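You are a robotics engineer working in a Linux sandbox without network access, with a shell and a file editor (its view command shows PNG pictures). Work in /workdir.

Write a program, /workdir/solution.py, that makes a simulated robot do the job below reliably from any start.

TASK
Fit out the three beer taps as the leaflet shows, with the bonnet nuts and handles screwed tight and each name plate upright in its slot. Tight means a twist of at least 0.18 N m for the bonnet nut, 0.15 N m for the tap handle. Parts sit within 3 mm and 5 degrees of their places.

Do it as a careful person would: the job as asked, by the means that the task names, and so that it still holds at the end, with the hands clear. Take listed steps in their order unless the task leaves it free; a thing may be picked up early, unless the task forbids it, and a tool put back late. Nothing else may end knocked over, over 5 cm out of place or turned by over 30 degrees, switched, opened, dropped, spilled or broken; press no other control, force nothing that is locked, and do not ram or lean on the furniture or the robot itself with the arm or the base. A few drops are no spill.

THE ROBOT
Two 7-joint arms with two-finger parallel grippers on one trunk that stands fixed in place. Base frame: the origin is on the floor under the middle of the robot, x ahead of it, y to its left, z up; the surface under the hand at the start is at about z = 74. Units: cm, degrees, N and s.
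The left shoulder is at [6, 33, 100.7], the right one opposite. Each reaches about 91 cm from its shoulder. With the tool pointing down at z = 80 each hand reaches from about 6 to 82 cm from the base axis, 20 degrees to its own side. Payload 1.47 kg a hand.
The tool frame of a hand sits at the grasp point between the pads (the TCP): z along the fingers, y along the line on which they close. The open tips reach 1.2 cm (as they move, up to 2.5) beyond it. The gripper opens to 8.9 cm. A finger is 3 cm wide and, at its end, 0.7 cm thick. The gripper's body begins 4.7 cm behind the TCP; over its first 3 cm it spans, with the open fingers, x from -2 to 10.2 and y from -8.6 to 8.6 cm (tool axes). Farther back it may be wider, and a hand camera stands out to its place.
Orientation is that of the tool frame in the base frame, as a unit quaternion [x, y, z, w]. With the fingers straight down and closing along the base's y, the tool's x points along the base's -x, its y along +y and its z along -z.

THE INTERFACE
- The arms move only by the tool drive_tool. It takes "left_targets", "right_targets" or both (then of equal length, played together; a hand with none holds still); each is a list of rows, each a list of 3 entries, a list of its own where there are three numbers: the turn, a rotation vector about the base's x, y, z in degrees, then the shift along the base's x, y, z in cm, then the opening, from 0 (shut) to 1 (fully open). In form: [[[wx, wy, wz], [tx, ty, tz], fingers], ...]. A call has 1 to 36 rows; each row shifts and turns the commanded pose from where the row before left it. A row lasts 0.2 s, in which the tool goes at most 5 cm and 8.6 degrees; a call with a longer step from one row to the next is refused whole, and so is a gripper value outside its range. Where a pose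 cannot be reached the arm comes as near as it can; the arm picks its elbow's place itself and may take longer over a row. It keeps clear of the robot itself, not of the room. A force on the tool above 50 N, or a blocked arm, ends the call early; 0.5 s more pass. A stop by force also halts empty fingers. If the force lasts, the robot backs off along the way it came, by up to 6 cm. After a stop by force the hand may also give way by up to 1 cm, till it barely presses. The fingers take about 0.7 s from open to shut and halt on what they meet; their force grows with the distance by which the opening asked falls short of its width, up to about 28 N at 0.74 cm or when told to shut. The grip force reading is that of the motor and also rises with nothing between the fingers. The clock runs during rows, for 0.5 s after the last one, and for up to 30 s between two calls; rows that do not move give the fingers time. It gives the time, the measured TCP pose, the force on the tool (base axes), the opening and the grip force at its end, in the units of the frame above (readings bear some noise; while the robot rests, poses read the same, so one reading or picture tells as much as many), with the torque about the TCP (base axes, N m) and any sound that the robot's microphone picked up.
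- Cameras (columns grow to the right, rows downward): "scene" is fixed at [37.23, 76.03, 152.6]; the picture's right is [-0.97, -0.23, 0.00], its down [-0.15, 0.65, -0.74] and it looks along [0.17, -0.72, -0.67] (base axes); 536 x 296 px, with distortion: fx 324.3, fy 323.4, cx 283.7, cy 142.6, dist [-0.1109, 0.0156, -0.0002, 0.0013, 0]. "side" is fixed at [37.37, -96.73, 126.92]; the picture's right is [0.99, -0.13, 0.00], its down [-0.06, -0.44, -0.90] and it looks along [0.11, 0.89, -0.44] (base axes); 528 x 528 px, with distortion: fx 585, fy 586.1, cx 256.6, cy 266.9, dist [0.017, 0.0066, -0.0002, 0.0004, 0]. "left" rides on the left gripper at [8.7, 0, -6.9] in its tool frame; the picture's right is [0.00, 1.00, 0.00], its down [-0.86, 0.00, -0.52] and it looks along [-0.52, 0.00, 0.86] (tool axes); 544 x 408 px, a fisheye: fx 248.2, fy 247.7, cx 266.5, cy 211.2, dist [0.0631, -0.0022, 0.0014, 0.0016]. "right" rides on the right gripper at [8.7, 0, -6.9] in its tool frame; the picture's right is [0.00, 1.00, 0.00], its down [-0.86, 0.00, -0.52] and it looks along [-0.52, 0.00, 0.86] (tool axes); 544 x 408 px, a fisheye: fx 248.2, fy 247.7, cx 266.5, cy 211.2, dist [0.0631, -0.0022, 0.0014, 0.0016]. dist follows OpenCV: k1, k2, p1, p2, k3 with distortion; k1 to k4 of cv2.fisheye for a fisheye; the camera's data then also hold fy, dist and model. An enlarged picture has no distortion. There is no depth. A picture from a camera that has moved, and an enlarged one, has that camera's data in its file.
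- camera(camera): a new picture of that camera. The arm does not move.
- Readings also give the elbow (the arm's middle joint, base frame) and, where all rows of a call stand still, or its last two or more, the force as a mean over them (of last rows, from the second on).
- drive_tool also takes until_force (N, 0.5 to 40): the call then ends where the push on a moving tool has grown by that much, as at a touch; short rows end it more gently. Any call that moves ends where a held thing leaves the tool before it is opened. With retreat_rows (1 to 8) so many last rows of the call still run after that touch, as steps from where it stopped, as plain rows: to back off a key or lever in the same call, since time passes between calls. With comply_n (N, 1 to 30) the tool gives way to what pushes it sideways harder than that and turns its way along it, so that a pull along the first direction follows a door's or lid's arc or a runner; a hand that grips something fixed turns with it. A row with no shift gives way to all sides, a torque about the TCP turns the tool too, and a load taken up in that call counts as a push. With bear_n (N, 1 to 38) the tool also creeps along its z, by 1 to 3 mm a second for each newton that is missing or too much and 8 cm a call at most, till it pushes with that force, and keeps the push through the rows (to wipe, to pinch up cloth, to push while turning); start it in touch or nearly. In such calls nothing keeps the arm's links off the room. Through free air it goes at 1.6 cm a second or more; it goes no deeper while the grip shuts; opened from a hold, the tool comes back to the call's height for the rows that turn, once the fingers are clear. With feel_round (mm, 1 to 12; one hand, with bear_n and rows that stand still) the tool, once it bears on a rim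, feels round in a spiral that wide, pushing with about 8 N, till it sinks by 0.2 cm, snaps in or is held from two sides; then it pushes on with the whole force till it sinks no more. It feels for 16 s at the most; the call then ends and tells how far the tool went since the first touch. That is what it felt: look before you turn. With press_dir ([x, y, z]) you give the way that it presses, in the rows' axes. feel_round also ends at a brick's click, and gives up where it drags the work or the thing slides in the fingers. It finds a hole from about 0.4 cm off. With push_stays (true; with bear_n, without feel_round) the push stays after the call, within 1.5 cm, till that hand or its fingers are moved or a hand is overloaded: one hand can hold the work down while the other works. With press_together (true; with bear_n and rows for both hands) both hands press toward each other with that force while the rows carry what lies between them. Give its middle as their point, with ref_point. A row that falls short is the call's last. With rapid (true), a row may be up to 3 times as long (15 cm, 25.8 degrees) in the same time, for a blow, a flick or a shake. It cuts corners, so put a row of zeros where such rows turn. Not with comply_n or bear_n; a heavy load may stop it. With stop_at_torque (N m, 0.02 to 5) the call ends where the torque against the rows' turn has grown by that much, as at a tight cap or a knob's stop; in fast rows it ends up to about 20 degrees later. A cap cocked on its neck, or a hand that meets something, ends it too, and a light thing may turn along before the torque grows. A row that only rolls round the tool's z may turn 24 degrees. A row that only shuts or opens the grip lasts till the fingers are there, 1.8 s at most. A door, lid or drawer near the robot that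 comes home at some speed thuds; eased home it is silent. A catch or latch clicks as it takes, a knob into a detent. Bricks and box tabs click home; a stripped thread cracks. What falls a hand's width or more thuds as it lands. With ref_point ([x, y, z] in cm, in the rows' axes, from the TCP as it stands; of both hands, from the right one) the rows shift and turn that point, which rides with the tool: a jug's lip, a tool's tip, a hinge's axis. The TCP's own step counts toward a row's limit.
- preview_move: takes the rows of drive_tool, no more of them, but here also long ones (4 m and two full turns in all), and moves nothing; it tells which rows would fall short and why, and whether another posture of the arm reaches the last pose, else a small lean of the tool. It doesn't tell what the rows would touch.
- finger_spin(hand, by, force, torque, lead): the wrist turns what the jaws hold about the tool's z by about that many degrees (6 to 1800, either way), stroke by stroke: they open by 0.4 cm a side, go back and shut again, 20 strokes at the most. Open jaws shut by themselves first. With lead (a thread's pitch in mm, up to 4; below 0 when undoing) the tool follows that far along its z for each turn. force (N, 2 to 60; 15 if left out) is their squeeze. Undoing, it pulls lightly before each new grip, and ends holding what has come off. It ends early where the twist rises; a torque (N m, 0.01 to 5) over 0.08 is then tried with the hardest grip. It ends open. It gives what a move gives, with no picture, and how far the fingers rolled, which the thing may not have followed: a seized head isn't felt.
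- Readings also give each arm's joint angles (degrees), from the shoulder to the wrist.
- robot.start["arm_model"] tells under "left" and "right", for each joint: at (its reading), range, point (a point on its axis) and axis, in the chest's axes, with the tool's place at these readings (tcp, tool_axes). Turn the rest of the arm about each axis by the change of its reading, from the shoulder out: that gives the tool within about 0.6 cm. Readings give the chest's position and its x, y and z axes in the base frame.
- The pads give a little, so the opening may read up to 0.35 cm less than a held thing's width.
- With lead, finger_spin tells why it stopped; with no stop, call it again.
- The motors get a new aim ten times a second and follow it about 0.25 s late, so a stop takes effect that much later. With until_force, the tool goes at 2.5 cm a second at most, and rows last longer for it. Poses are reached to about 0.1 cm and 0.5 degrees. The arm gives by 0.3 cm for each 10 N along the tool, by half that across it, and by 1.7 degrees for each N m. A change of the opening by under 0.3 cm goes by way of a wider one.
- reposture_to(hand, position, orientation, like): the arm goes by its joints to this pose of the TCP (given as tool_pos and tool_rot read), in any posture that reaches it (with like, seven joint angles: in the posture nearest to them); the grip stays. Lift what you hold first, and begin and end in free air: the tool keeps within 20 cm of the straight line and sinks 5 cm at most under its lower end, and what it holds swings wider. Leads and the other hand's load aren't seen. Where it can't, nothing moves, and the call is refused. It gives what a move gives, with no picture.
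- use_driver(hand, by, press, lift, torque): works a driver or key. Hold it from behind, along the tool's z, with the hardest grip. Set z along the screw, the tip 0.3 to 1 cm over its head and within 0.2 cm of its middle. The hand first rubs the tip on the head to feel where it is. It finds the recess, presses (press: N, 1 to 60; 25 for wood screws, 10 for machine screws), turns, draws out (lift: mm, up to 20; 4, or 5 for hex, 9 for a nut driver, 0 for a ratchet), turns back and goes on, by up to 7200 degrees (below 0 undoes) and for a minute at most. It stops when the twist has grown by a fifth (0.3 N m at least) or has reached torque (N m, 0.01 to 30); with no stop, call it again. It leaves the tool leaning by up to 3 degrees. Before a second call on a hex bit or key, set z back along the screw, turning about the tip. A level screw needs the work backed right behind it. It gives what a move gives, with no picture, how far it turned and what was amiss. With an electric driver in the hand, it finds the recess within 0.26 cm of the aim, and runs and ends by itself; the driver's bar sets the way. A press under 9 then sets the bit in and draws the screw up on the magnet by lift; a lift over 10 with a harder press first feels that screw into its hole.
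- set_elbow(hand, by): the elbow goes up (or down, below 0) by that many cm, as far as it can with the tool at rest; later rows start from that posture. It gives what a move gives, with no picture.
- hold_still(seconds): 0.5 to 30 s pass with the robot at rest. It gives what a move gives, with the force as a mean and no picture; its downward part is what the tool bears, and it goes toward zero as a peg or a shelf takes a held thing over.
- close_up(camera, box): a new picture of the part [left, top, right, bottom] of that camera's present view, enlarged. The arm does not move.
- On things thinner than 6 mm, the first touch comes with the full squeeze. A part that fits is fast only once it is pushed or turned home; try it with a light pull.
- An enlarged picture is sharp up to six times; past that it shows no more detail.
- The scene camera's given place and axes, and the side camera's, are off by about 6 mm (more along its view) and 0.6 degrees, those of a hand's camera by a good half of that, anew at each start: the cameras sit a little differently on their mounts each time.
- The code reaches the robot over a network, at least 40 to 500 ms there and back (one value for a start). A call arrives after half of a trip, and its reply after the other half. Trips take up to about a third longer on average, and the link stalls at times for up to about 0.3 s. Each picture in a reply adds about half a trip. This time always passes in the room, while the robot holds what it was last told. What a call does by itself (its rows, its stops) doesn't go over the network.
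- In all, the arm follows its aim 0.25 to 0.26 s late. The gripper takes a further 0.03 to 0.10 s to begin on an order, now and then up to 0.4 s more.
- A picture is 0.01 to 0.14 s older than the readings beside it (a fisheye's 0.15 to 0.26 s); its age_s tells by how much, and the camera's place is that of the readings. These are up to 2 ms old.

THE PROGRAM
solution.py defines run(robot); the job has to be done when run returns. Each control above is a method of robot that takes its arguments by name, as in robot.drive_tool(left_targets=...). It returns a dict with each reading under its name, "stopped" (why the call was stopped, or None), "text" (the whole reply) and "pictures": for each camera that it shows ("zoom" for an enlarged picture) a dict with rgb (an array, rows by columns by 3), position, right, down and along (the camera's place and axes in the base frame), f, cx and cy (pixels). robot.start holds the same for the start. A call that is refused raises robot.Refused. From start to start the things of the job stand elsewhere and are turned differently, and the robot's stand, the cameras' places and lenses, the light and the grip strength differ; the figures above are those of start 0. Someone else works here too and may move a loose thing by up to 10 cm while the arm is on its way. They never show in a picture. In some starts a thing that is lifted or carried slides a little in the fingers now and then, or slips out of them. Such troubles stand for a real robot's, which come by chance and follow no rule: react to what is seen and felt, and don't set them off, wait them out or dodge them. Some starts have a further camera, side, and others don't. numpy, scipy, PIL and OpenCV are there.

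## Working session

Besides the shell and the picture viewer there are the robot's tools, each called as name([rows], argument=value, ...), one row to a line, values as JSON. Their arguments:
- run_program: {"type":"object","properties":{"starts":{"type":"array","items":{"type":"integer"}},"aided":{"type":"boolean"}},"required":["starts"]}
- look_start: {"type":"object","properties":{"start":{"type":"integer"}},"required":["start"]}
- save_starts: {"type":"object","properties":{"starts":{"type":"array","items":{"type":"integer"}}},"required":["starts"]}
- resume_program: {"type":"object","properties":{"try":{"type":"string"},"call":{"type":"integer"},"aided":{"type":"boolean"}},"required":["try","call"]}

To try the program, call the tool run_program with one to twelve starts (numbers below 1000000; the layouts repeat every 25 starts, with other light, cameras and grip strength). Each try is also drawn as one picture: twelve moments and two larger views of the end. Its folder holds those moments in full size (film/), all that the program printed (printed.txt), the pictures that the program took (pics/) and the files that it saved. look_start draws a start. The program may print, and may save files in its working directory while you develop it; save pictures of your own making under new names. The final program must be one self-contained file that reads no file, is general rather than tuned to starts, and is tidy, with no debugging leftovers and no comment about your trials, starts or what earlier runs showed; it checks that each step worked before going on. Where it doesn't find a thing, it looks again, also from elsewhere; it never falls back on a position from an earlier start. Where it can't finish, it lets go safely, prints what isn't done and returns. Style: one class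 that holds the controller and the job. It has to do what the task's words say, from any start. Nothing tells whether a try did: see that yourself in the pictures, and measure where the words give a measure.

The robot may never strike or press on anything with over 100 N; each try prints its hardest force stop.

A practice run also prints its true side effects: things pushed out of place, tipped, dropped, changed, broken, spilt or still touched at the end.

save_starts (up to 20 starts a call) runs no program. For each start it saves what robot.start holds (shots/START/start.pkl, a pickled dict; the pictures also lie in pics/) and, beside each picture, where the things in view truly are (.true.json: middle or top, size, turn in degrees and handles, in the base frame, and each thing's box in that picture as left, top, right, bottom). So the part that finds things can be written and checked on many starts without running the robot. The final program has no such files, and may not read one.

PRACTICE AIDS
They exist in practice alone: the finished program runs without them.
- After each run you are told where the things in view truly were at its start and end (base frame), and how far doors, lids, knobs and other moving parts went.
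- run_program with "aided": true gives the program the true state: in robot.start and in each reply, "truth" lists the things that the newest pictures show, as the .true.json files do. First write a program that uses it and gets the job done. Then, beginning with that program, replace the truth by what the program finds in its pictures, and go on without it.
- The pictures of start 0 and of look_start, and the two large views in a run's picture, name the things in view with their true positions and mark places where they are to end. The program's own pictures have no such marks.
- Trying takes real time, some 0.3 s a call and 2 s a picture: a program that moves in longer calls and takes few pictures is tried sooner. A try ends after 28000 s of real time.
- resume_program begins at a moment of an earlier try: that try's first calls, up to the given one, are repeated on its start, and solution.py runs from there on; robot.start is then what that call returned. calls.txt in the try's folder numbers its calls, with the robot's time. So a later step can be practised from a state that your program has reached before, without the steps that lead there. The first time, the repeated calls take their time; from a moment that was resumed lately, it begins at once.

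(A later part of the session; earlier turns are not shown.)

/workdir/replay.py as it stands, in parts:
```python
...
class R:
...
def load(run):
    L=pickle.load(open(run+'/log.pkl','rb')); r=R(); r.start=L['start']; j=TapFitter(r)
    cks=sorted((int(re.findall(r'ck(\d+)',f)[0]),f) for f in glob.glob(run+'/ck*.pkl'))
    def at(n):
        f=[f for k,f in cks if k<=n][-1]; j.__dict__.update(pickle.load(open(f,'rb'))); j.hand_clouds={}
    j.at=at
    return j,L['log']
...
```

```bash
cd /workdir; sed -n 1340,1810p job.py; cat devjob.py; cat solution.py
```

```text
        gap = self.gaps(self.hand_cloud(self.opening[hand]), [pose], [lambda pose: pose], self.obstacles(without=[part]))[0]
        return pose if gap > 0.03 else None

    def approach(self, hand, part, goal):
        """From above a part, go along the fingers to the goal."""
        self.creep(hand, self.backed(goal, HOVER - 2.5))
        met = self.creep(hand, self.backed(goal, 0.5))
        if not met:
            self.settle(hand, goal, 0.1)
        if met or np.linalg.norm(self.tool(hand)[:3, 3] - goal[:3, 3]) > 0.35:
            self.creep(hand, self.backed(goal, HOVER), force=15)
            raise self.Setback("the fingers met something beside the %s" % part.kind)

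    def take(self, hand, part, grasp):
        """From above a part: go down and shut the fingers on it."""
        self.approach(hand, part, grasp)
        self.load[hand], part.in_hand = part, np.linalg.inv(self.tool(hand)) @ part.pose
        part.in_hand[1, 3] -= self.carry(part.in_hand, Z * KINDS[part.kind].hold)[1]
        part.width = self.width_at(part, grasp)
        self.grip(hand, 0)
        if not self.holds(hand):
            self.let_go(hand)
            raise self.Setback("the %s was not between the fingers" % part.kind)

    def width_at(self, part, grasp):
        """How wide a part is between the pads."""
        if part.kind != "handle":
            return KINDS[part.kind].width
        pads = self.carry(np.linalg.inv(part.pose) @ grasp, [[x, 0, z] for x in (-1.5, 1.5) for z in (0, 2.5)])[:, 2]
        return 2 * np.interp(np.linspace(pads.min(), pads.max()), *PROFILES["handle"][1:-1, ::-1].T).max()

    def let_go(self, hand):
        """Open the fingers and back away."""
        part, self.load[hand] = self.load[hand], None
        self.grip(hand, KINDS[part.kind].width + SLACK)
        self.back_away(hand)

    def back_away(self, hand):
        tool = self.tool(hand)
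        ways = [[self.within_reach(hand, pose, spare=0) for pose in self.line(tool, goal, step=1.3)]
                for goal in (self.backed(tool, 5), self.shifted(tool, Z * 5))]
        self.follow(hand, max(ways, key=lambda poses: self.clearances(self.moving_cloud(hand), poses, self.obstacles()).min()))

    def bring(self, hand, target, aside=0 * Z):
        """Carry the held part over the target and line it up. Returns the tool's pose with the part seated."""
        part = self.load[hand]
        for _ in range(3):
            poses = (self.shifted(pose, Z * target.rise) for pose in self.placings(hand, part, part.in_hand, target))
            above = self.travel_to_any(hand, poses, down=target.rise) @ part.in_hand
            if not self.holds(hand):
                raise self.Setback("the %s slipped out" % part.kind)
            if self.measure_held(hand) < 0.35:
                break
        pose = self.tool(hand) @ part.in_hand
        if part.kind in PROFILES:
            above[:3, :3] = self.turn(self.swing(pose[:3, 2], above[:3, 2])) @ pose[:3, :3]
        above = above @ np.linalg.inv(part.in_hand)
        self.settle(hand, self.shifted(above, aside))
        return self.shifted(above, -Z * target.rise)

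    def put_on(self, hand, target):
        """Lower the held part onto its seat, feeling for the way in, and let go once it is home."""
        part, kind = self.load[hand], KINDS[self.load[hand].kind]
        for attempt in range(4):
            aside = self.turn(Z * 120 * attempt) @ X * 0.18 * (attempt > 0)
            seated = self.bring(hand, target, aside)
            self.creep(hand, self.shifted(seated, aside - 0.7 * Z), force=4, step=0.3)
            if self.holds(hand) and self.tool(hand)[2, 3] > seated[2, 3] + 0.25:
                self.follow(hand, [self.tool(hand)] * 4, bear_n=kind.push, feel_round=3, press_dir=[0, 0, -1])
            if not self.holds(hand):
                raise self.Setback("the %s slipped out" % part.kind)
            miss = self.tool(hand)[:3, 3] - seated[:3, 3]
            self.note("put", part.kind, miss)
            if np.linalg.norm(miss[:2]) < 0.6 and -0.5 < miss[2] < 0.3:
                part.pose = target.poses[0]
                self.let_go(hand)
                return
            self.creep(hand, self.shifted(self.tool(hand), Z * (target.rise - miss[2])), force=15)
        raise self.Setback("the %s did not go home" % part.kind)

    def put_down(self, hand, target):
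        """Lower the held part until it touches the table, and let go."""
        part = self.load[hand]
        resting = self.bring(hand, target)
        self.creep(hand, self.shifted(resting, -0.6 * Z), force=3, step=0.3)
        if not self.holds(hand):
            raise self.Setback("the %s slipped out" % part.kind)
        part.pose = resting @ part.in_hand
        self.let_go(hand)

    def note(self, *words):
        pass

    # ------------------------------------------------------------------ parts that are hemmed in

    def touches(self, part):
        """Poses of the shut hand with its lowest corner or edge on top of a part, each with a cost."""
        top = np.array([*self.middle(part)[:2], self.part_cloud(part.kind, part.pose)[:, 2].max()])
        tips = np.array([[x, y, self.tip(0) - 0.05] for x in (-1.35, 1.35) for y in (-0.7, 0.7)])
        leans = [0 * Z] + [self.turn(Z * bearing) @ Y * lean for lean in (12, 22, 32, 42, 52, 62) for bearing in range(0, 360, 15)]
        for lean, yaw in itertools.product(leans, range(0, 360, 15)):
            axes = self.turn(lean) @ self.downward(yaw)
            heights = tips @ axes[2]
            lowest = tips[heights < heights.min() + 0.15]
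            for aside in (0, 1, -1) if np.ptp(lowest[:, 0]) else (0,):
                yield (np.linalg.norm(lean) / 200 + 0.05 * len(lowest) + 0.15 * abs(aside),
                       self.pose(top - axes @ (lowest.mean(0) + X * aside), axes))

    def slides(self, part):
        """For each direction in which a part can slide to a more open place: how open that is, and the shift."""
        cloud = self.part_cloud(part.kind, np.eye(4))
        shapes = self.obstacles(without=[part], skip=("boards",))
        ground, found = self.grounded(self.middle(part))[2], []
        for bearing in range(0, 360, 15):
            shifts = np.outer(np.arange(0, 16.1, 0.5), self.turn(Z * bearing)[:, 0])
            poses = [self.shifted(part.pose, shift) for shift in shifts]
            gaps = self.clearances(cloud, poses, shapes)
            level = np.array([np.all(self.grounded(self.carry(pose, cloud[::5]))[:, 2] <= ground + 0.1) for pose in poses])
            free = np.cumprod((gaps > min(gaps[0] - 0.03, 0.3)) & level)
            room = self.room(part, poses)
            worth = free * (np.minimum(room, 0.85) - room[0] - np.arange(len(poses)) / 400)
            if worth.max() > 0.1:
                found.append((worth.max(), shifts[worth.argmax()]))
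        return sorted(found, key=lambda slide: -slide[0])

    def drags(self, part):
        """Plans to draw a part into the open under a fingertip, the best first."""
        slides = self.slides(part)[:10] if self.is_low(part) else []
        if not slides:
            return
        shapes, cloud = self.obstacles(without=[part]), self.hand_cloud(0)
        costs, poses = map(np.array, zip(*self.touches(part)))
        approach = [lambda pose, by=by: self.shifted(self.backed(pose, by), Z * (0.6 if by else -0.15)) for by in (0, 0.1, 2, 4, HOVER)]
        free = self.gaps(cloud[::12], poses, approach, shapes) > 0.1
        if not free.any():
            return
        costs, poses = costs[free], poses[free]
        gaps = self.gaps(cloud[::3], poses, approach, shapes)
        best = np.argsort(costs - np.minimum(gaps, 1.0))[:120]
        costs, poses = costs[best], poses[best]
        gaps, options = self.gaps(cloud, poses, approach, shapes), []
        for worth, shift in slides:
            way = [lambda pose, share=share: self.shifted(pose, shift * share) for share in np.linspace(0, 1, 11)[1:]]
            clear = np.minimum(gaps, self.gaps(cloud[::2], poses, way, shapes))
            options += [(cost - min(gap, 0.8) - 1.5 * worth, pose, shift) for cost, pose, gap in zip(costs, poses, clear) if gap > 0.1]
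        for _, pose, shift in sorted(options, key=lambda option: option[0]):
            for hand in sorted(HANDS, key=lambda hand: -SIDE[hand] * pose[1, 3]):
                if not self.has_failed(part, hand, pose) and all(
                        self.posture(hand, one) is not None for one in (pose, self.backed(pose, HOVER), self.shifted(pose, shift))):
                    yield Plan(hand, pose, shift)

    def drag(self, part):
        """Draw a part into the open under a fingertip. Returns whether there was a way to try that."""
        plan = self.hover(self.drags(part), 0.0)
        if plan is None:
            return False
        hand = plan.hand
        part.failed.append(plan)
        self.approach(hand, part, self.shifted(plan.pose, Z * 0.6))
        self.creep(hand, self.shifted(plan.pose, -0.5 * Z), force=2.5, step=0.15)
        self.note("touch", self.tool(hand)[:3, 3] - plan.pose[:3, 3], plan.onward)
        start = self.tool(hand)
        self.follow(hand, self.line(start, self.shifted(start, plan.onward), step=0.4),
                    bear_n=7 if part.kind == "rail" else 3, press_dir=[0, 0, -1], until_force=12)
        part.pose, part.inspected = self.shifted(part.pose, (self.tool(hand) - start)[:3, 3] * [1, 1, 0]), False
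        self.creep(hand, self.shifted(self.tool(hand), Z * 1.2), force=12)
        self.back_away(hand)
        self.locate(part)
        return True

    def rail_way(self, rail, side, stages):
        """Poses of the rail as it is drawn to one side with its trailing end on the table.

        A stage gives that end's x and y in the block's frame, the rail's turn and its slope."""
        local = np.linalg.inv(self.block) @ rail.pose
        flip = self.pose(axes=self.turn(Z * 180 * (local[1, 1] < 0)))
        local = local @ flip
        stages = np.array([[*self.carry(local, -side * BOXES["rail"] * Y)[:2], self.turn_of(local)[2], 0], *stages])
        states = np.vstack([np.linspace(a, b, int(np.abs(b - a).max() / 1.2) + 2)[1:] for a, b in zip(stages, stages[1:])])
        return [self.block @ self.pose([x, y, 0.05], self.turn(Z * yaw) @ self.turn(X * side * slope))
                @ self.pose(side * BOXES["rail"] * Y) @ flip for x, y, yaw, slope in states]

    def withdrawals(self, rail):
        """Plans to draw the rail lengthwise from behind the spouts, by one end, and to lay it down in the open."""
        if rail.kind != "rail":
            return
        shapes, cloud = self.obstacles(without=[rail]), self.part_cloud("rail", np.eye(4))
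        middle = self.carry(np.linalg.inv(self.block), rail.pose[:3, 3])
        ends = [(abs(by) / 2, np.array([0, by, KINDS["rail"].hold])) for by in (14, -14, 15, -15, 16, -16)]
        for side in (1, -1):
            start, clear = middle[1] - side * BOXES["rail"][1], side * (max(TAPS.values()) + 2.5)
            legs = [[(CHANNEL, start, 0, first), (CHANNEL, clear, 0, last)] for first in range(9) for last in range(first, 23, 2)]
            ways = [self.rail_way(rail, side, leg) for leg in legs]
            gaps = [self.clearances(cloud[::2], way[3::2], shapes).min() for way in ways]
            leg, way = legs[np.argmax(gaps)], ways[np.argmax(gaps)]
            if max(gaps) < 0.15:
                continue
            grasps = [(cost, grasp) for cost, grasp in self.free_grasps(rail, shapes, ends)
                      if side * (grasp[1, 3] - rail.pose[1, 3]) > 0]
            for _, grasp in sorted(grasps, key=lambda pair: pair[0])[:8]:
                hold = np.linalg.inv(rail.pose) @ grasp
                both = np.vstack([cloud[::2], self.carry(hold, self.hand_cloud(KINDS["rail"].width + SLACK)[::2])])
                if self.clearances(both, way[3::2], shapes).min() < 0.12:
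                    continue
                for _ in range(150):
                    x, y, yaw, out = self.random.uniform([-27, -28, -20, -27], [-15, 12, 20, -14])
                    slope = leg[1][3]
                    whole = self.rail_way(rail, side, leg + [(out, clear, 0, slope), (x, side * y, yaw, slope), (x, side * y, yaw, 0)])
                    if self.room(rail, whole[-1:])[0] > 0.5 and self.clearances(both, whole[len(way) + 3::2], shapes).min() > 0.7:
                        for hand in HANDS[::side]:
                            if not self.has_failed(rail, hand, grasp) and all(self.posture(hand, pose @ hold) is not None for pose in whole[::5]):
                                yield Plan(hand, grasp, whole)
                        break

    def withdraw(self, rail):
        """Draw the rail from behind the spouts. Returns whether there was a way to try that."""
        plan = self.seize(rail, lambda: self.withdrawals(rail))
        if plan is None:
            return False
        self.follow(plan.hand, [pose @ np.linalg.inv(rail.in_hand) for pose in plan.onward], until_force=10)
        rail.pose = self.tool(plan.hand) @ rail.in_hand
        self.let_go(plan.hand)
        self.locate(rail)
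        return True

    def is_low(self, part):
        return self.part_cloud(part.kind, part.pose)[:, 2].max() < TABLE + 4.5

    def move_aside(self, part, away_from=None):
        """Carry or draw a part into the open. Returns whether there was a way to try that."""
        self.locate(part)
        place = self.open_place(part, away_from)
        hand = self.fetch(part, place) if place.poses else None
        if hand is None:
            return self.drag(part) or self.withdraw(part)
        self.set_aside(hand, place)
        return True

    def set_aside(self, hand, place):
        (self.put_on if place.seat else self.put_down)(hand, place)

    def could_move(self, part, gone):
        """Whether a part could be moved aside if the other parts named were gone."""
        poses = [other.pose for other in gone]
        for other in gone:
            other.pose = None
        place = self.open_place(part)
        possible = any(itertools.chain(self.transfers(part, place) if place.poses else [], self.drags(part), self.withdrawals(part)))
        for other, pose in zip(gone, poses):
            other.pose = pose
        return possible

    def free(self, part):
        """Move a part that cannot be taken to its seat, or else those that are in the way."""
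        if self.move_aside(part):
            return
        others = [other for other in self.parts if other is not part and other.pose is not None and not other.fitted and other.kind != "plate"]
        cloud = self.part_cloud(part.kind, part.pose)
        gaps = [self.distances(cloud, self.placed(other.pose, self.part_shapes(other.kind)), 25.0).min() for other in others]
        blockers = [others[i] for i in np.argsort(gaps) if gaps[i] < 25]
        if not blockers or not self.could_move(part, blockers):
            raise self.Setback("there is no way to take the %s" % part.kind)
        for other in blockers[::-1]:
< truncated lines 264-312 >
...nward(yaw)) for yaw in range(0, 360, 20)]
        for spare, hand in itertools.product((2, 0), sorted(HANDS, key=self.is_parked)):
            if self.posture(hand, self.shifted(poses[9], X * spare)) is not None:
                self.make_way(hand)
                self.opening[hand] = opening
                poses.sort(key=lambda pose: -np.sum(pose[:3, :3] * self.tool(hand)[:3, :3]))
                self.travel_to_any(hand, (pose for pose in poses if self.posture(hand, pose, margin=15) is not None), down=4)
                return hand
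        raise self.Setback("no hand reaches a tap from above")

    def sits(self, hand, part):
        """Whether an enlarged picture shows a part where it is taken to be."""
        view = self.close_up(hand, self.middle(part), KINDS[part.kind].view)
        self.occlude([view], self.obstacles(without=[part], skip=("leaflet", "boards")))
        edges = self.edges_of(part.kind, 1.7 if part.kind == "plate" else -1)
        pose, share = self.fit([view], edges, lambda values: self.nudged(part.pose, values[:3], values[3:]),
                               [0.1, 0.1, 0.3, 1, 1, 0.3], (0.3, 0.2, 0.12, 0.08))
        self.seen_at(view, part, pose, edges, share)
        return share > KINDS[part.kind].sure and np.linalg.norm(pose[:3, 3] - part.pose[:3, 3]) < 0.45

    def confirm(self, part, hand=None):
        """Check that a part is on its seat: with the hand that is there, and in doubt from a better place."""
        part.fitted = hand is not None and self.sits(hand, part)
        if not part.fitted:
            hand = self.face(part)
            part.fitted = hand is None or self.sits(hand, part)
        if not part.fitted:
            self.lose(part, self.middle(part))

    @staticmethod
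    def lose(part, near):
        """Forget where a part is, but for the place round which to look for it."""
        part.pose, part.near, part.inspected, part.failed, part.turned = None, near, False, [], 0.0

    def take_hold(self, hand, part, place):
        """Open, roll the wrist back as far as it goes and centre the hand on the place."""
        self.opening[hand] = KINDS[part.kind].width + SLACK
        if self.reading[hand + "_opening"] < self.opening[hand] - 0.3:
            self.grip(hand, self.opening[hand])
        self.roll(hand, min(0, self.wrist_room(hand)[0]))
        axes = self.tool(hand)[:3, :3]
        self.settle(hand, self.pose(place, self.turn(self.swing(axes[:, 2], -Z)) @ axes), 0.17)

    # ------------------------------------------------------------------ the job

    def choose_part(self, kind, tap):
        if kind in RINGS:
            loose = [part for part in self.parts if part.kind == kind and not part.fitted]
            return max(loose, key=lambda part: -FAR if part.pose is None else part.pose[1, 3])
        return next(part for part in self.parts if part.kind == kind and part.colour in (tap, "oak"))

    def clear_the_way(self, behind):
        """Move the parts behind the block's face, or those before it, that would hinder the work or be shut in by it."""
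        levers = [self.rod(self.carry(self.block, LEVER + Y * y - 4 * Z), self.carry(self.block, LEVER + Y * y), 8) for y in TAPS.values()]
        coming = [shape for kind, tap in self.steps()[:4] for shape in self.placed(self.seat(kind, tap).poses[0], self.part_shapes(kind))]
        for shape in coming:
            shape.half = shape.half + 0.7
        order = [kind for kind, _ in self.steps()]
        for part in sorted(self.parts, key=lambda part: -order.index(part.kind)):
            if part.kind in BOXES or part.pose is None or behind != (self.middle(part)[0] > self.block[0, 3] - BLOCK[0]):
                continue
            gone = [other for other in self.parts if order.index(other.kind) < order.index(part.kind)]
            for _ in range(3):
                hinders = self.distances(self.part_cloud(part.kind, part.pose), levers).min() < 0
                target = self.seat(part.kind, part.colour if part.colour in TAPS else "green")
                if not hinders and any(self.transfers(part, target, self.obstacles(without=[part, *gone]) + coming)):
                    break
                self.note("free", part.kind, self.middle(part) - self.block[:3, 3])
                self.free(part)

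    def fit_part(self, part, tap):
        """Put a part on its seat and, if it has a thread, screw it tight."""
        target = self.seat(part.kind, tap)
        if part.pose is None and part.near is not None and np.linalg.norm((part.near - target.poses[0][:3, 3])[:2]) < 3.5:
            part.pose = target.poses[0]
            self.confirm(part)
        for _ in range(4):
            if not part.fitted:
                hand = self.fetch(part, target)
                if hand is None:
                    self.note("free", part.kind, self.middle(part) - self.block[:3, 3])
                    self.free(part)
                    continue
                self.put_on(hand, target)
                self.confirm(part, hand)
            if part.fitted and part.kind in THREADS:
                self.screw(part, target.poses[0])
            if part.fitted:
                return
        raise self.Setback("the %s could not be brought to its seat" % part.kind)

    def recover(self):
        """After a setback, get the hands empty and clear."""
        for hand, part in self.load.items():
            if self.holds(hand):
                self.creep(hand, self.shifted(self.tool(hand), Z * 4), force=12, step=1.0)
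            if self.holds(hand):
                try:
                    self.set_aside(hand, self.open_place(part))
                except self.Setback:
                    self.lower(hand)
            if self.load[hand] is not None:
                self.load[hand] = None
                self.lose(part, self.tool(hand)[:3, 3])
                self.back_away(hand)

    def lower(self, hand):
        """Bring what a hand still holds straight down until it rests on something, and open the fingers."""
        if self.holds(hand):
            self.creep(hand, self.shifted(self.tool(hand), Z * (TABLE - self.tool(hand)[2, 3])), force=3)
            self.grip(hand, self.load[hand].width + SLACK)

    def attempt(self, step, *arguments, tries=5):
        """Do a step, and do it again after a setback. Returns None, or what went wrong last."""
        for _ in range(tries):
            try:
                self.recover()
                step(*arguments)
                return None
            except self.Setback as setback:
                trouble = str(setback)
                self.note("SETBACK", trouble)
        return trouble

    def steps(self):
        return [("rail", None)] + [("plate", tap) for tap in ("green", "blue", "red")] + [
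            (kind, tap) for kind in ("washer", "nut", "collar", "handle") for tap in TAPS]

    def work(self):
        """Go through the leaflet's steps, leave the hands empty and clear, and print what is not done."""
        trouble = self.attempt(self.survey, tries=3)
        if trouble:
            print("Nothing is fitted: %s." % trouble)
            return
        for part in self.parts:
            if part.pose is None:
                self.attempt(self.locate, part, tries=1)
        self.attempt(self.clear_the_way, True, tries=2)
        undone = {}
        for kind, tap in self.steps():
            needed = [("rail", None)] if kind == "plate" else [(other, tap) for other in RINGS]
            if any(step in undone for step in needed):
                trouble = "the part under it is missing"
            else:
                trouble = self.attempt(self.fit_part, self.choose_part(kind, tap), tap)
            if trouble:
                undone[kind, tap] = trouble
            if kind == "rail":
                self.attempt(self.clear_the_way, False, tries=2)
        for hand in HANDS:
            self.attempt(self.park, hand, tries=3)
        for (kind, tap), trouble in undone.items():
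            print("Not done: the %s%s (%s)." % (kind, " of the %s tap" % tap if tap else "", trouble))


def run(robot):
    TapFitter(robot).work()
import sys,time,pickle,os,traceback; sys.path.insert(0,'/workdir')
from job import *
np.set_printoptions(suppress=True,precision=2,linewidth=220)
NAME={'rail':'slotted oak rail','plate':'name plate','handle':'tap handle','washer':'ball washer','nut':'bonnet nut','collar':'lever collar'}
class Dev(TapFitter):
    cap=1400; limit=4500
    def __init__(s,robot,resume=None):
        s.robot=robot
        if resume:
            s.__dict__.update(pickle.load(open(resume,'rb'))); s.reading=robot.start; s.hand_clouds={}
        else:
            s.n=0; s.truth={}; s.views=[]; TapFitter.__init__(s,robot)
        s.t0=time.time(); s.out=open('log.txt','w'); s.views=[]; os.makedirs('ov',exist_ok=True); s.cpu=time.process_time()
    def call(s,name,**a):
        cpu=time.process_time()-s.cpu
        s.n+=1
        if s.n>s.cap or time.time()-s.t0>s.limit: raise RuntimeError('cap')
        try: r=TapFitter.call(s,name,**a)
        except Exception as e:
            s.note('REFUSED',name,e); raise
        s.cpu=time.process_time()
        if r.get('truth'): s.truth=r['truth']
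        if r.get('pictures') and name in('camera','close_up') and a['camera'] in HANDS:
            s.last_pic=dict(n=s.n,hand=a['camera'],data=list(r['pictures'].values())[0],reading={k:v for k,v in s.reading.items() if k not in('pictures','arm_model','truth')})
            s.views.append(s.last_pic)
        h='left' if 'left_targets' in a else 'right' if 'right_targets' in a else a.get('hand')
        if h and 'left_tool_pos' in r:
            o={k:v for k,v in a.items() if not k.endswith('targets') and k not in('position','orientation','like','hand')}
            T=s.tool(h); rel=T[:3,3]-(s.block[:3,3] if s.block is not None else 0)
            print(f"   #{s.n} t{r['clock']} cpu{cpu:.1f} {name[:6]} {h[0]} rows{len(a.get(h+'_targets',[]))} {o} rel{rel} z{T[:3,2]} op{r[h+'_opening']} F{r[h+'_force']} M{r[h+'_wrist_torque']} j{np.round(r[h+'_joint angles']).astype(int)} {r['stopped'] or ''} {s.msg()}",file=s.out,flush=True)
        return r
    def msg(s): return [l for l in s.reading['text'].split('\n') if not l.startswith(('left_','right_','chest','clock','left joints','right joints','truth'))]
    def note(s,*w): print(f'#{s.n} t{s.reading["clock"]}',*w,file=s.out,flush=True)
    def true_error(s,part,pose):
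        c=s.middle(part,pose); ts=[np.array(t['centre'])-c for t in (s.truth or []) if t.get('name')==NAME[part.kind] and 'centre' in t]
        return min(ts,key=np.linalg.norm) if ts else None
    def seen_at(s,v,part,pose,edges,share):
        im=cv2.resize(v.rgb[...,::-1],None,fx=1,fy=1)
        for u in s.visible_edges(v,pose,edges)[1]: cv2.circle(im,tuple(int(x) for x in u*16),12,(0,255,0),-1,cv2.LINE_AA,4)
        cv2.putText(im,f'{s.n} {part.kind} {share:.2f}',(5,20),0,.6,(0,0,255),2)
        cv2.imwrite(f'ov/{s.n:04d}_{part.kind}.jpg',im)
        held=any(part is p for p in s.load.values()); old=v.tool@part.in_hand if held else part.pose
        s.last_pic.update(kind=part.kind,held=held,old=old,pose=pose,truth=s.truth)
        s.note('seen',part.kind,'held' if held else '',f'{share:.2f}','moved',pose[:3,3]-old[:3,3],s.turn_of(pose@np.linalg.inv(old)),'true',s.true_error(part,pose))
    def checkpoint(s,tag):
        pickle.dump({k:v for k,v in s.__dict__.items() if k not in('robot','out','views','reading','hand_clouds','last_pic')},open(f'ck{s.n}.pkl','wb'))
        s.note('=====',tag)
    def attempt(s,step,*a,**k):
        if step.__name__ in('fit_part','clear_the_way'): s.checkpoint(f'{step.__name__} '+' '.join(str(getattr(x,'kind',x)) for x in a))
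        return TapFitter.attempt(s,step,*a,**k)
    def save(s):
        pickle.dump(dict(start=s.robot.start,log=s.views),open('log.pkl','wb'))
def go(robot,resume=None,body=None):
    j=Dev(robot,resume)
    try: body(j) if body else j.work()
    except Exception as e:
        j.note(traceback.format_exc()); print('ERR',j.n,repr(e)[:200])
    j.save()
import sys; sys.path.insert(0,'/workdir')
from devjob import *
def body(j):
    j.cap=700; j.limit=2400; j.drops=[]
    rng=np.random.default_rng(int(abs(j.robot.start['left_tool_pos'][0]*100)))
    j.survey(); j.attempt(j.clear_the_way,True,tries=1)
    def drop(part,tap):
        target=j.seat(part.kind,tap)
        hand=j.fetch(part,target)
        if hand is None: return
        for pose in itertools.islice(j.placings(hand,part,part.in_hand,target),5):
            rows=j.plan_route(hand,j.shifted(pose,Z*target.rise))
            if rows: break
        else: rows=[j.tool(hand)]*3
        k=max(0,int(len(rows)*rng.uniform(.3,1.05))-2)
        first=max(0,k-20)
        if first: j.follow(hand,rows[:first])
        seq=[j.tool(hand)]+rows[first:k+4]+[rows[min(k+3,len(rows)-1)]]*2
        T=[[j.turn_of(b[:3,:3]@a[:3,:3].T).tolist(),(b-a)[:3,3].tolist(),0.0 if i<k-first else float((part.width+1.5)/8.88)] for i,(a,b) in enumerate(zip(seq,seq[1:]))]
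        j.call('drive_tool',**{hand+'_targets':T}); j.opening[hand]=part.width+1.5; j.load[hand]=None
        near=j.tool(hand)[:3,3]; known=[j.middle(p) for p in j.parts if p is not part and p.pose is not None and p.kind==part.kind]
        j.lose(part,near); j.back_away(hand); j.checkpoint('drop '+part.kind)
        n0=j.n; T=[]; ground=np.array([*near[:2],TABLE])
        hand=HANDS[int(near[1]<0)]
        def mine():
            for t in j.truth:
                if t['name']==NAME[part.kind] and all(np.linalg.norm(t['centre']-c)>1.2 for c in known): T.append(t)
        for o in ([-12, 9, 32], [-12, -9, 32], [4, -9, 36], [4, 9, 36]):
            if j.view_from(hand,ground+o,ground+np.multiply(o,[.3,.3,0])): j.wide_view(hand); mine()
        j.note('DROP',part.kind,part.colour,'from',near-j.block[:3,3],T[-1:],len(T))
        if T:
            t=T[-1]; c=np.array(t['centre']); h=j.height(part.kind)
            ax=j.turn(Z*t['yaw'])@j.turn(Y*t.get('tilt',0))
            part.pose=j.pose(c-ax[:,2]*h/2,ax) if part.kind!='rail' else j.pose(c-Z*.8,j.turn(Z*(t['yaw']-90)))
            hand=j.face(part)
            if hand: j.close_up(hand,c,KINDS[part.kind].view)
            if part.kind in('handle','plate'): j.fixtures.setdefault('dropped',[]).append(j.rod(c-Z*2,c+Z*2,5))
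        j.drops.append(dict(n0=n0,n1=j.n,kind=part.kind,colour=part.colour,near=near,truth=T[-1:] ,index=[i for i,p in enumerate(j.parts) if p is part][0]))
        pickle.dump(j.drops,open('drops.pkl','wb'))
    rail=j.choose_part('rail',None)
    if rng.random()<.4: j.attempt(drop,rail,None,tries=1)
    else:
        j.attempt(j.fit_part,rail,None)
    for tap in TAPS: j.attempt(drop,j.choose_part('plate',tap),tap,tries=1)
    for kind in('nut','collar','washer','handle'):
        for part,tap in zip([p for p in j.parts if p.kind==kind],TAPS):
            if part.pose is not None: j.attempt(drop,part,tap,tries=1)
def run(robot): go(robot,body=body)
```

```bash
cd /workdir; sed -n 1598,1658p job.py; cat replay.py; ls runs | tail -20
```

```text
        gaps = [self.distances(cloud, self.placed(other.pose, self.part_shapes(other.kind)), 25.0).min() for other in others]
        blockers = [others[i] for i in np.argsort(gaps) if gaps[i] < 25]
        if not blockers or not self.could_move(part, blockers):
            raise self.Setback("there is no way to take the %s" % part.kind)
        for other in blockers[::-1]:
            rest = [one for one in blockers if one is not other]
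            if rest and self.could_move(part, rest):
                blockers = rest
        self.note("blockers", [(other.kind, (self.middle(other) - self.block[:3, 3]).round()) for other in blockers])
        for other in blockers:
            self.move_aside(other, away_from=part)

    # ------------------------------------------------------------------ screwing

    def wrist_room(self, hand, angles=None):
        """How far the tool can roll back and forth about its z."""
        angles = self.joints(hand) if angles is None else angles
        tool, _, axes = self.forward(hand, angles)
        return np.sort((self.arm[hand].limits[6] * 0.92 - angles[6]) * np.sign(axes[6] @ tool[:3, 2]))

    def screw(self, part, entry):
        """Turn a nut or handle down its thread from the pose of entry, stroke by stroke, and tighten it."""
        kind, thread = KINDS[part.kind], THREADS[part.kind]
        top, stop = entry[:3, 3] + Z * thread.grip, 360 * thread.turns - 100
        hand = self.come_over(top, kind.width + SLACK)
        seated = False
        for _ in range(12):
            self.take_hold(hand, part, top - Z * thread.pitch * min(part.turned / 360, thread.turns))
            if seated or part.turned > stop - 80:
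                break
            self.follow(hand, [self.shifted(self.tool(hand), -0.15 * Z)], kind.width - 0.4)
            went, seated = self.roll(hand, min(self.wrist_room(hand)[1], stop - part.turned), stop_at_torque=0.12)
            part.turned += went
            self.note("stroke", round(part.turned), seated)
        tight = False
        for _ in range(3):
            if not tight:
                reply = self.call("finger_spin", hand=hand, by=360, force=15, torque=thread.tight + 0.1, lead=10 * thread.pitch)
                self.note("spin", reply["stopped"], reply["fingers rolled"], reply["strokes"])
                self.opening[hand] = max(reply[hand + "_opening"], kind.width + SLACK)
                tight = "torque asked" in (reply["stopped"] or "")
        self.tested(hand, part)
        self.back_away(hand)
        part.pose = self.shifted(entry, -Z * thread.pitch * thread.turns * (1.0 if tight else 0.5))
        self.confirm(part, hand)
        if not tight:
            raise self.Setback("the %s does not get tight" % part.kind)

    def tested(self, hand, part):
        pass

    def come_over(self, place, opening):
        """Bring a hand that reaches a place from straight above to just over it, and return that hand."""
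        poses = [self.pose(place + Z * 4, self.downward(yaw)) for yaw in range(0, 360, 20)]
        for spare, hand in itertools.product((2, 0), sorted(HANDS, key=self.is_parked)):
            if self.posture(hand, self.shifted(poses[9], X * spare)) is not None:
                self.make_way(hand)
                self.opening[hand] = opening
                poses.sort(key=lambda pose: -np.sum(pose[:3, :3] * self.tool(hand)[:3, :3]))
                self.travel_to_any(hand, (pose for pose in poses if self.posture(hand, pose, margin=15) is not None), down=4)
                return hand
# replay logged pictures with the calibration of the run
import glob,re
from devjob import *
import types
class R:
    class Refused(Exception): pass
def load(run):
    L=pickle.load(open(run+'/log.pkl','rb')); r=R(); r.start=L['start']; j=TapFitter(r)
    cks=sorted((int(re.findall(r'ck(\d+)',f)[0]),f) for f in glob.glob(run+'/ck*.pkl'))
    def at(n):
        f=[f for k,f in cks if k<=n][-1]; j.__dict__.update(pickle.load(open(f,'rb'))); j.hand_clouds={}
    j.at=at
    return j,L['log']
def view_of(j,e):
    j.reading=e['reading']; return j.picture(e['hand'],e['data'])
def true_centre(j,kind,pose,truth):
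    c=j.carry(pose,Z*j.height(kind)/2); ts=[np.array(t['centre']) for t in truth if t.get('name')==NAME[kind] and 'centre' in t]
    return min(ts,key=lambda t:np.linalg.norm(t-c)) if ts else c+9
def draw(j,v,pose,edges,im=None,col=(0,255,0)):
    im=v.rgb[...,::-1].copy() if im is None else im
    for u in j.visible_edges(v,pose,edges)[1]: cv2.circle(im,tuple(int(x) for x in u*16),10,col,-1,cv2.LINE_AA,4)
    return im
022_start23
022_start5
023_start10
023_start18
024_start1
024_start10
024_start12
024_start14
024_start18
024_start19
024_start24
024_start5
025_start0
025_start13
025_start16
025_start2
025_start22
025_start3
025_start4
025_start6
```

```bash
cd /workdir; cat > t25.py <<'EOF'
from replay import *
for run in sorted(glob.glob('runs/025_*')):
    try: D=pickle.load(open(run+'/drops.pkl','rb'))
    except Exception as e: print(run,e); continue
    j,L=load(run); j.at(9999)
    print(run, j.block[:2,3])
    for d in D:
        t=d['truth'][0] if d['truth'] else None
        print('  ',d['n0'],d['n1'],d['kind'],d['colour'],'from',(d['near']-j.block[:3,3]).round(0), None if t is None else ((np.array(t['centre'])-j.block[:3,3]).round(1),t.get('yaw'),t.get('tilt')))
print(t)
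EOF
python3 t25.py
```

```text
runs/025_start0 [64.67  1.  ]
   65 76 plate red from [ 1. -7. 21.] (array([  1.1, -30.5,   1.4]), 0.0, 90)
   85 96 plate green from [ -4. -15.  21.] (array([ -5.1, -38.3,   0.9]), 157.0, 90)
   107 118 nut steel from [-13. -10.  20.] (array([-17. , -21.7,   1. ]), 32.0, 0)
   128 139 nut steel from [-20.   1.  17.] (array([-28. ,   1.8,   1. ]), -1.0, 0)
   149 160 nut steel from [ -4. -37.  17.] (array([ -1.7, -49.9,   1. ]), 29.0, 0)
   173 184 collar black from [-3. 16. 18.] (array([ 1.8, 22.2,  0.5]), -12.0, 0)
   196 207 collar black from [-12.   5.  17.] (array([-11.8,   5.3,   0.5]), -30.0, 0)
   216 228 collar black from [ -8. -10.  17.] (array([-20.4,  -3.2,   0.5]), -97.0, 0)
   239 250 washer orange from [-8. 10. 17.] (array([-18.3,  -1. ,   0.4]), -1.0, 180)
   260 271 washer orange from [-9. 16. 20.] (array([-8.8, 19.4,  0.4]), 140.0, 0)
   297 308 handle red from [-0. 32. 23.] (array([ 1.2, 35.8,  5.6]), 125.0, 0)
   319 330 handle green from [-2. 14. 23.] (array([ 2.9, 29.8,  5.6]), -110.0, 0)
   341 353 handle blue from [ -8. -10.  26.] (array([-26.5,   7. ,   1.2]), 8.0, 87)
runs/025_start13 [54.66 11.04]
   66 77 plate red from [  1. -16.  21.] (array([  1.5, -29.1,   3.6]), -89.0, 0)
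   87 99 plate green from [ 0. -0. 21.] (array([ -2.6, -19.8,   3. ]), 15.0, 90)
   111 125 nut steel from [-8. -2. 27.] (array([-14.2,  -3.7,   1. ]), 53.0, 180)
   139 150 nut steel from [-11. -27.  20.] (array([-11.8, -35.8,   1. ]), -34.0, 0)
   161 172 nut steel from [ -8. -10.  17.] (array([ 6.6, -2.4,  1. ]), 133.0, 180)
   181 192 collar black from [-8. 10. 17.] (array([-13.6,  13.4,   0.5]), -165.0, 0)
   202 213 collar black from [-23.  36.  17.] (array([-26.7,  44.1,   0.5]), -56.0, 0)
   225 236 collar black from [ -8. -10.  20.] (array([-20.5,  13.3,   0.5]), -170.0, 0)
   249 260 washer orange from [ 1. 29. 17.] (array([ 2.1, 31.6,  1.3]), -93.0, 0)
   272 283 washer orange from [-8.  0. 18.] (array([-8.7,  2.2,  0.4]), 109.0, 0)
   292 303 washer orange from [-18.  10.  13.] (array([-26.8,  26.1,   0.4]), 68.0, 0)
   313 324 handle red from [-12.  18.  23.] (array([-17.1,  25.9,   4.7]), -39.0, 0)
   335 346 handle green from [-14.  16.  23.] (array([-21.8,  25.9,   1.2]), 171.0, 87)
   356 367 handle blue from [-3. 23. 26.] (array([-1.5, 22. ,  1.6]), 52.0, 94)
runs/025_start16 [59.72  1.03]
   61 72 rail oak from [-0. -0. 15.] (array([ 0.6,  0.1, 11.4]), 92.0, 2)
   84 96 plate red from [-1.  5. 21.] (array([6.7, 2.1, 0.3]), 21.0, 90)
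   106 121 plate green from [ 0. -0. 20.] (array([  0.6, -20.2,   0.9]), 89.0, 90)
   130 141 plate blue from [ -1. -15.  21.] (array([ -8.2, -52.5,   0.3]), -100.0, 90)
   152 163 nut steel from [  3. -13.  17.] (array([  8.3, -25.6,   1. ]), -136.0, 0)
   172 184 nut steel from [-8. -0. 17.] (array([-4.9,  1.9,  1.4]), -74.0, 90)
   201 212 nut steel from [ -8. -10.  17.] (array([-9.8, -6.2,  1. ]), 141.0, 0)
   223 234 collar black from [-15.   2.  17.] (array([-15.3,   1.5,   0.5]), -113.0, 0)
   244 256 collar black from [ -8. -10.  20.] (array([-9. ,  4.3,  0.5]), -24.0, 0)
   267 278 washer orange from [-12.  11.  17.] (array([-19.8,  13.9,   0.4]), 89.0, 0)
   288 299 washer orange from [-11.   3.  17.] (array([-17.2,   8.7,   0.4]), -150.0, 0)
   310 321 washer orange from [-14.   6.  17.] (array([-30.4,  29.4,   0.4]), 178.0, 0)
   331 342 handle red from [-15.  23.  23.] (array([-19.3,  30.8,   4.7]), 40.0, 0)
   353 364 handle green from [-8. -0. 23.] (array([-13.4,   3.2,   1.2]), 91.0, 87)
   376 388 handle blue from [-11.  -7.  21.] (array([-20.8,   5. ,   4.7]), -95.0, 0)
runs/025_start2 [59.65 11.08]
   67 79 plate red from [  2. -37.  10.] (array([  2.3, -37. ,   3.6]), -90.0, 0)
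   89 100 plate green from [ -8. -27.   9.] (array([ -8.1, -26.7,   3.6]), -90.0, 9)
   111 123 nut steel from [-8. 10. 18.] (array([-4.2, 10.1,  1. ]), 138.0, 180)
   136 148 nut steel from [-8. -0. 18.] (array([-4.3, -3.7,  1.4]), 160.0, 90)
   159 170 nut steel from [-15. -25.  17.] (array([-14.4, -34.7,   1.4]), -11.0, 90)
   181 192 collar black from [-14.  13.  17.] (array([-14.3,  12.4,   0.5]), 71.0, 0)
   202 213 collar black from [-28.  -2.  17.] (array([-28.3,  -2. ,   0.5]), -84.0, 0)
   223 234 collar black from [-3. 25. 20.] (array([-0.2, 29.6,  1.8]), 0.0, 90)
   247 258 washer orange from [-9. 15. 20.] (array([-9.9, 22.9,  0.4]), 154.0, 0)
   267 278 washer orange from [ -8. -10.  20.] (array([-9.7,  3.8,  0.4]), 80.0, 0)
   288 299 handle red from [-8. 10. 23.] (array([-26.7,  23.5,   1.2]), -56.0, 87)
   308 319 handle green from [-11.  18.  26.] (array([-14.2,  30.9,   4.7]), -12.0, 0)
   328 339 handle blue from [-10.  -7.  22.] (array([-17.3,   5. ,   4.7]), -102.0, 0)
runs/025_start22 [59.62  6.03]
   66 77 plate red from [ -9. -18.  25.] (array([-15. , -29.4,   0.3]), -92.0, 90)
   89 101 plate green from [-0.  0. 18.] (array([-1.5, -7.2, 14.6]), -90.0, 0)
   113 125 nut steel from [-4. -2. 23.] (array([ 15.8, -10.2,   1.4]), -155.0, 90)
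   136 147 nut steel from [-14.  -3.  20.] (array([-16.4,  -3.3,   1. ]), -87.0, 0)
   160 171 nut steel from [-10.  -8.  18.] (array([-11.7,  -7.2,   1.4]), 40.0, 90)
   182 193 collar black from [-8.  0. 17.] (array([-16.6,   3.7,   0.5]), -147.0, 0)
   205 217 collar black from [ -8. -10.  20.] (array([-8.9, -5.8,  0.5]), 154.0, 0)
   234 245 washer orange from [-17.  18.  17.] (array([-26.8,  26.4,   0.8]), -138.0, 90)
   261 272 washer orange from [-8.  1. 18.] (array([-9.7, 11.1,  0.8]), -161.0, 90)
   285 297 washer orange from [ -9. -10.  17.] (array([-7.2, -5.3,  0.4]), 33.0, 180)
   307 318 handle red from [-8. 10. 23.] (array([-13.7,  25.2,   1.2]), 128.0, 87)
   329 340 handle green from [-7. 17. 26.] (array([-6.3, 15.7,  1.2]), 136.0, 87)
runs/025_start3 [64.63  6.02]
   86 101 plate red from [-0.  1. 21.] (array([  1.3, -14.5,  14.6]), -90.0, 0)
   111 124 plate green from [-0.  0. 18.] (array([-9.1, -7. ,  0.3]), 9.0, 90)
   137 150 nut steel from [-26. -12.  17.] (array([-28.9, -15.8,   1. ]), -43.0, 0)
   161 172 nut steel from [-13. -16.  17.] (array([-17.6, -23.8,   1.4]), 75.0, 90)
   181 192 nut steel from [ -7. -15.  23.] (array([ -5.6, -35. ,   1.6]), 41.0, 180)
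   209 220 collar black from [-8. -0. 17.] (array([-12.4,  12.4,   0.5]), -164.0, 0)
   240 251 washer orange from [-9. 10. 17.] (array([-8.5, 21. ,  0.4]), -81.0, 0)
   261 272 washer orange from [-11.   2.  17.] (array([-23.5,   8.5,   0.4]), 20.0, 0)
   283 295 washer orange from [ -8. -10.  17.] (array([ -8.9, -21.2,   0.8]), -140.0, 90)
   305 316 handle red from [-8. 10. 23.] (array([-12.7,  20.7,   1.2]), 99.0, 87)
   326 337 handle green from [-15.  10.  18.] (array([-20.2,  18.6,   1.2]), 32.0, 87)
   347 359 handle blue from [ -8. -10.  23.] (array([-8. , -1.8,  1.2]), 116.0, 87)
runs/025_start4 [64.71  1.02]
   48 59 rail oak from [-10.   2.  18.] (array([-17.5,   4. ,   0.8]), -88.0, 0)
   71 83 plate red from [-2.  6. 21.] (array([-3.8,  4.4,  3.1]), 91.0, 173)
   94 105 plate green from [ -8. -27.   9.] (array([ -7.3, -26.8,   3.6]), -90.0, 9)
   116 128 nut steel from [-8. 10. 20.] (array([-18.7,  -2.6,   2.6]), -178.0, 0)
   140 153 nut steel from [-8.  0. 21.] (array([-13.6, -30.3,   1.4]), 166.0, 90)
   164 177 nut steel from [ -8. -10.  18.] (array([ 4.7, -7.4,  1.4]), 88.0, 90)
   187 199 collar black from [-8. 10. 17.] (array([-13. ,   7.4,   0.5]), 41.0, 180)
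   210 221 collar black from [-8. -0. 20.] (array([-11.4,  13. ,   0.5]), -178.0, 0)
   231 243 collar black from [-11.  -7.  17.] (array([-18.9,   3.9,   2.1]), 99.0, 0)
   256 268 washer orange from [-7. 13. 18.] (array([-10.2,  14.6,   0.4]), 87.0, 180)
   279 290 washer orange from [-8.  0. 17.] (array([-14. ,  12.5,   0.4]), -50.0, 180)
   302 314 washer orange from [-10.  -1.  20.] (array([-13.2,  10.5,   0.4]), -3.0, 0)
   325 336 handle red from [-7. 14. 22.] (array([-2.6, 27.1,  5.6]), 76.0, 0)
   346 358 handle green from [-8.  0. 23.] (array([-7.2, -9.7,  1.2]), 60.0, 87)
   370 382 handle blue from [ -9. -10.  23.] (array([-7.5, -4.3,  4.7]), -146.0, 0)
runs/025_start6 [59.7   1.03]
   63 75 plate red from [ 0. 10. 18.] (array([ 1.1,  5.6, 11.9]), -97.0, 90)
   86 97 plate blue from [  0. -10.  17.] (array([  2. , -13.3,  11.9]), -94.0, 90)
   108 119 nut steel from [-10.  -7.  20.] (array([-10.1, -19.2,   1.4]), -65.0, 90)
   128 140 nut steel from [-8.  0. 20.] (array([17.6, -3.2,  1.4]), -72.0, 90)
   152 163 nut steel from [ 11. -21.  20.] (array([ 17.9, -24.1,   1. ]), -152.0, 0)
   182 194 collar black from [-16.  25.  17.] (array([-19.2,  33. ,   0.5]), 22.0, 0)
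   205 216 collar black from [-8.  0. 17.] (array([-8.6,  2.4,  0.5]), -64.0, 0)
   228 239 collar black from [-10.  24.  20.] (array([-10.8,  36.7,   0.5]), -33.0, 0)
   249 260 washer orange from [-8. 10. 17.] (array([-3.1, 22.4,  0.4]), 88.0, 0)
   271 282 washer orange from [-13.  16.  17.] (array([-16.7,  28.1,   0.4]), 62.0, 0)
   295 306 washer orange from [-11.  12.  20.] (array([-12.3,  24.5,   0.4]), -69.0, 180)
   316 327 handle red from [-8. 10. 23.] (array([-18.8,  20. ,   4.7]), 73.0, 0)
   336 347 handle green from [-17.  20.  23.] (array([-21.3,  40.6,   1.2]), -17.0, 87)
   356 367 handle blue from [-4. 23. 26.] (array([-1.3, 43.5,  1.6]), -17.0, 93)
{'name': 'tap handle', 'centre': [58.4, 44.5, 75.6], 'size': [2.8, 2.8, 9.5], 'yaw': -17.0, 'tilt': 93, 'foot_top_z': [73.4, 77.8]}
```

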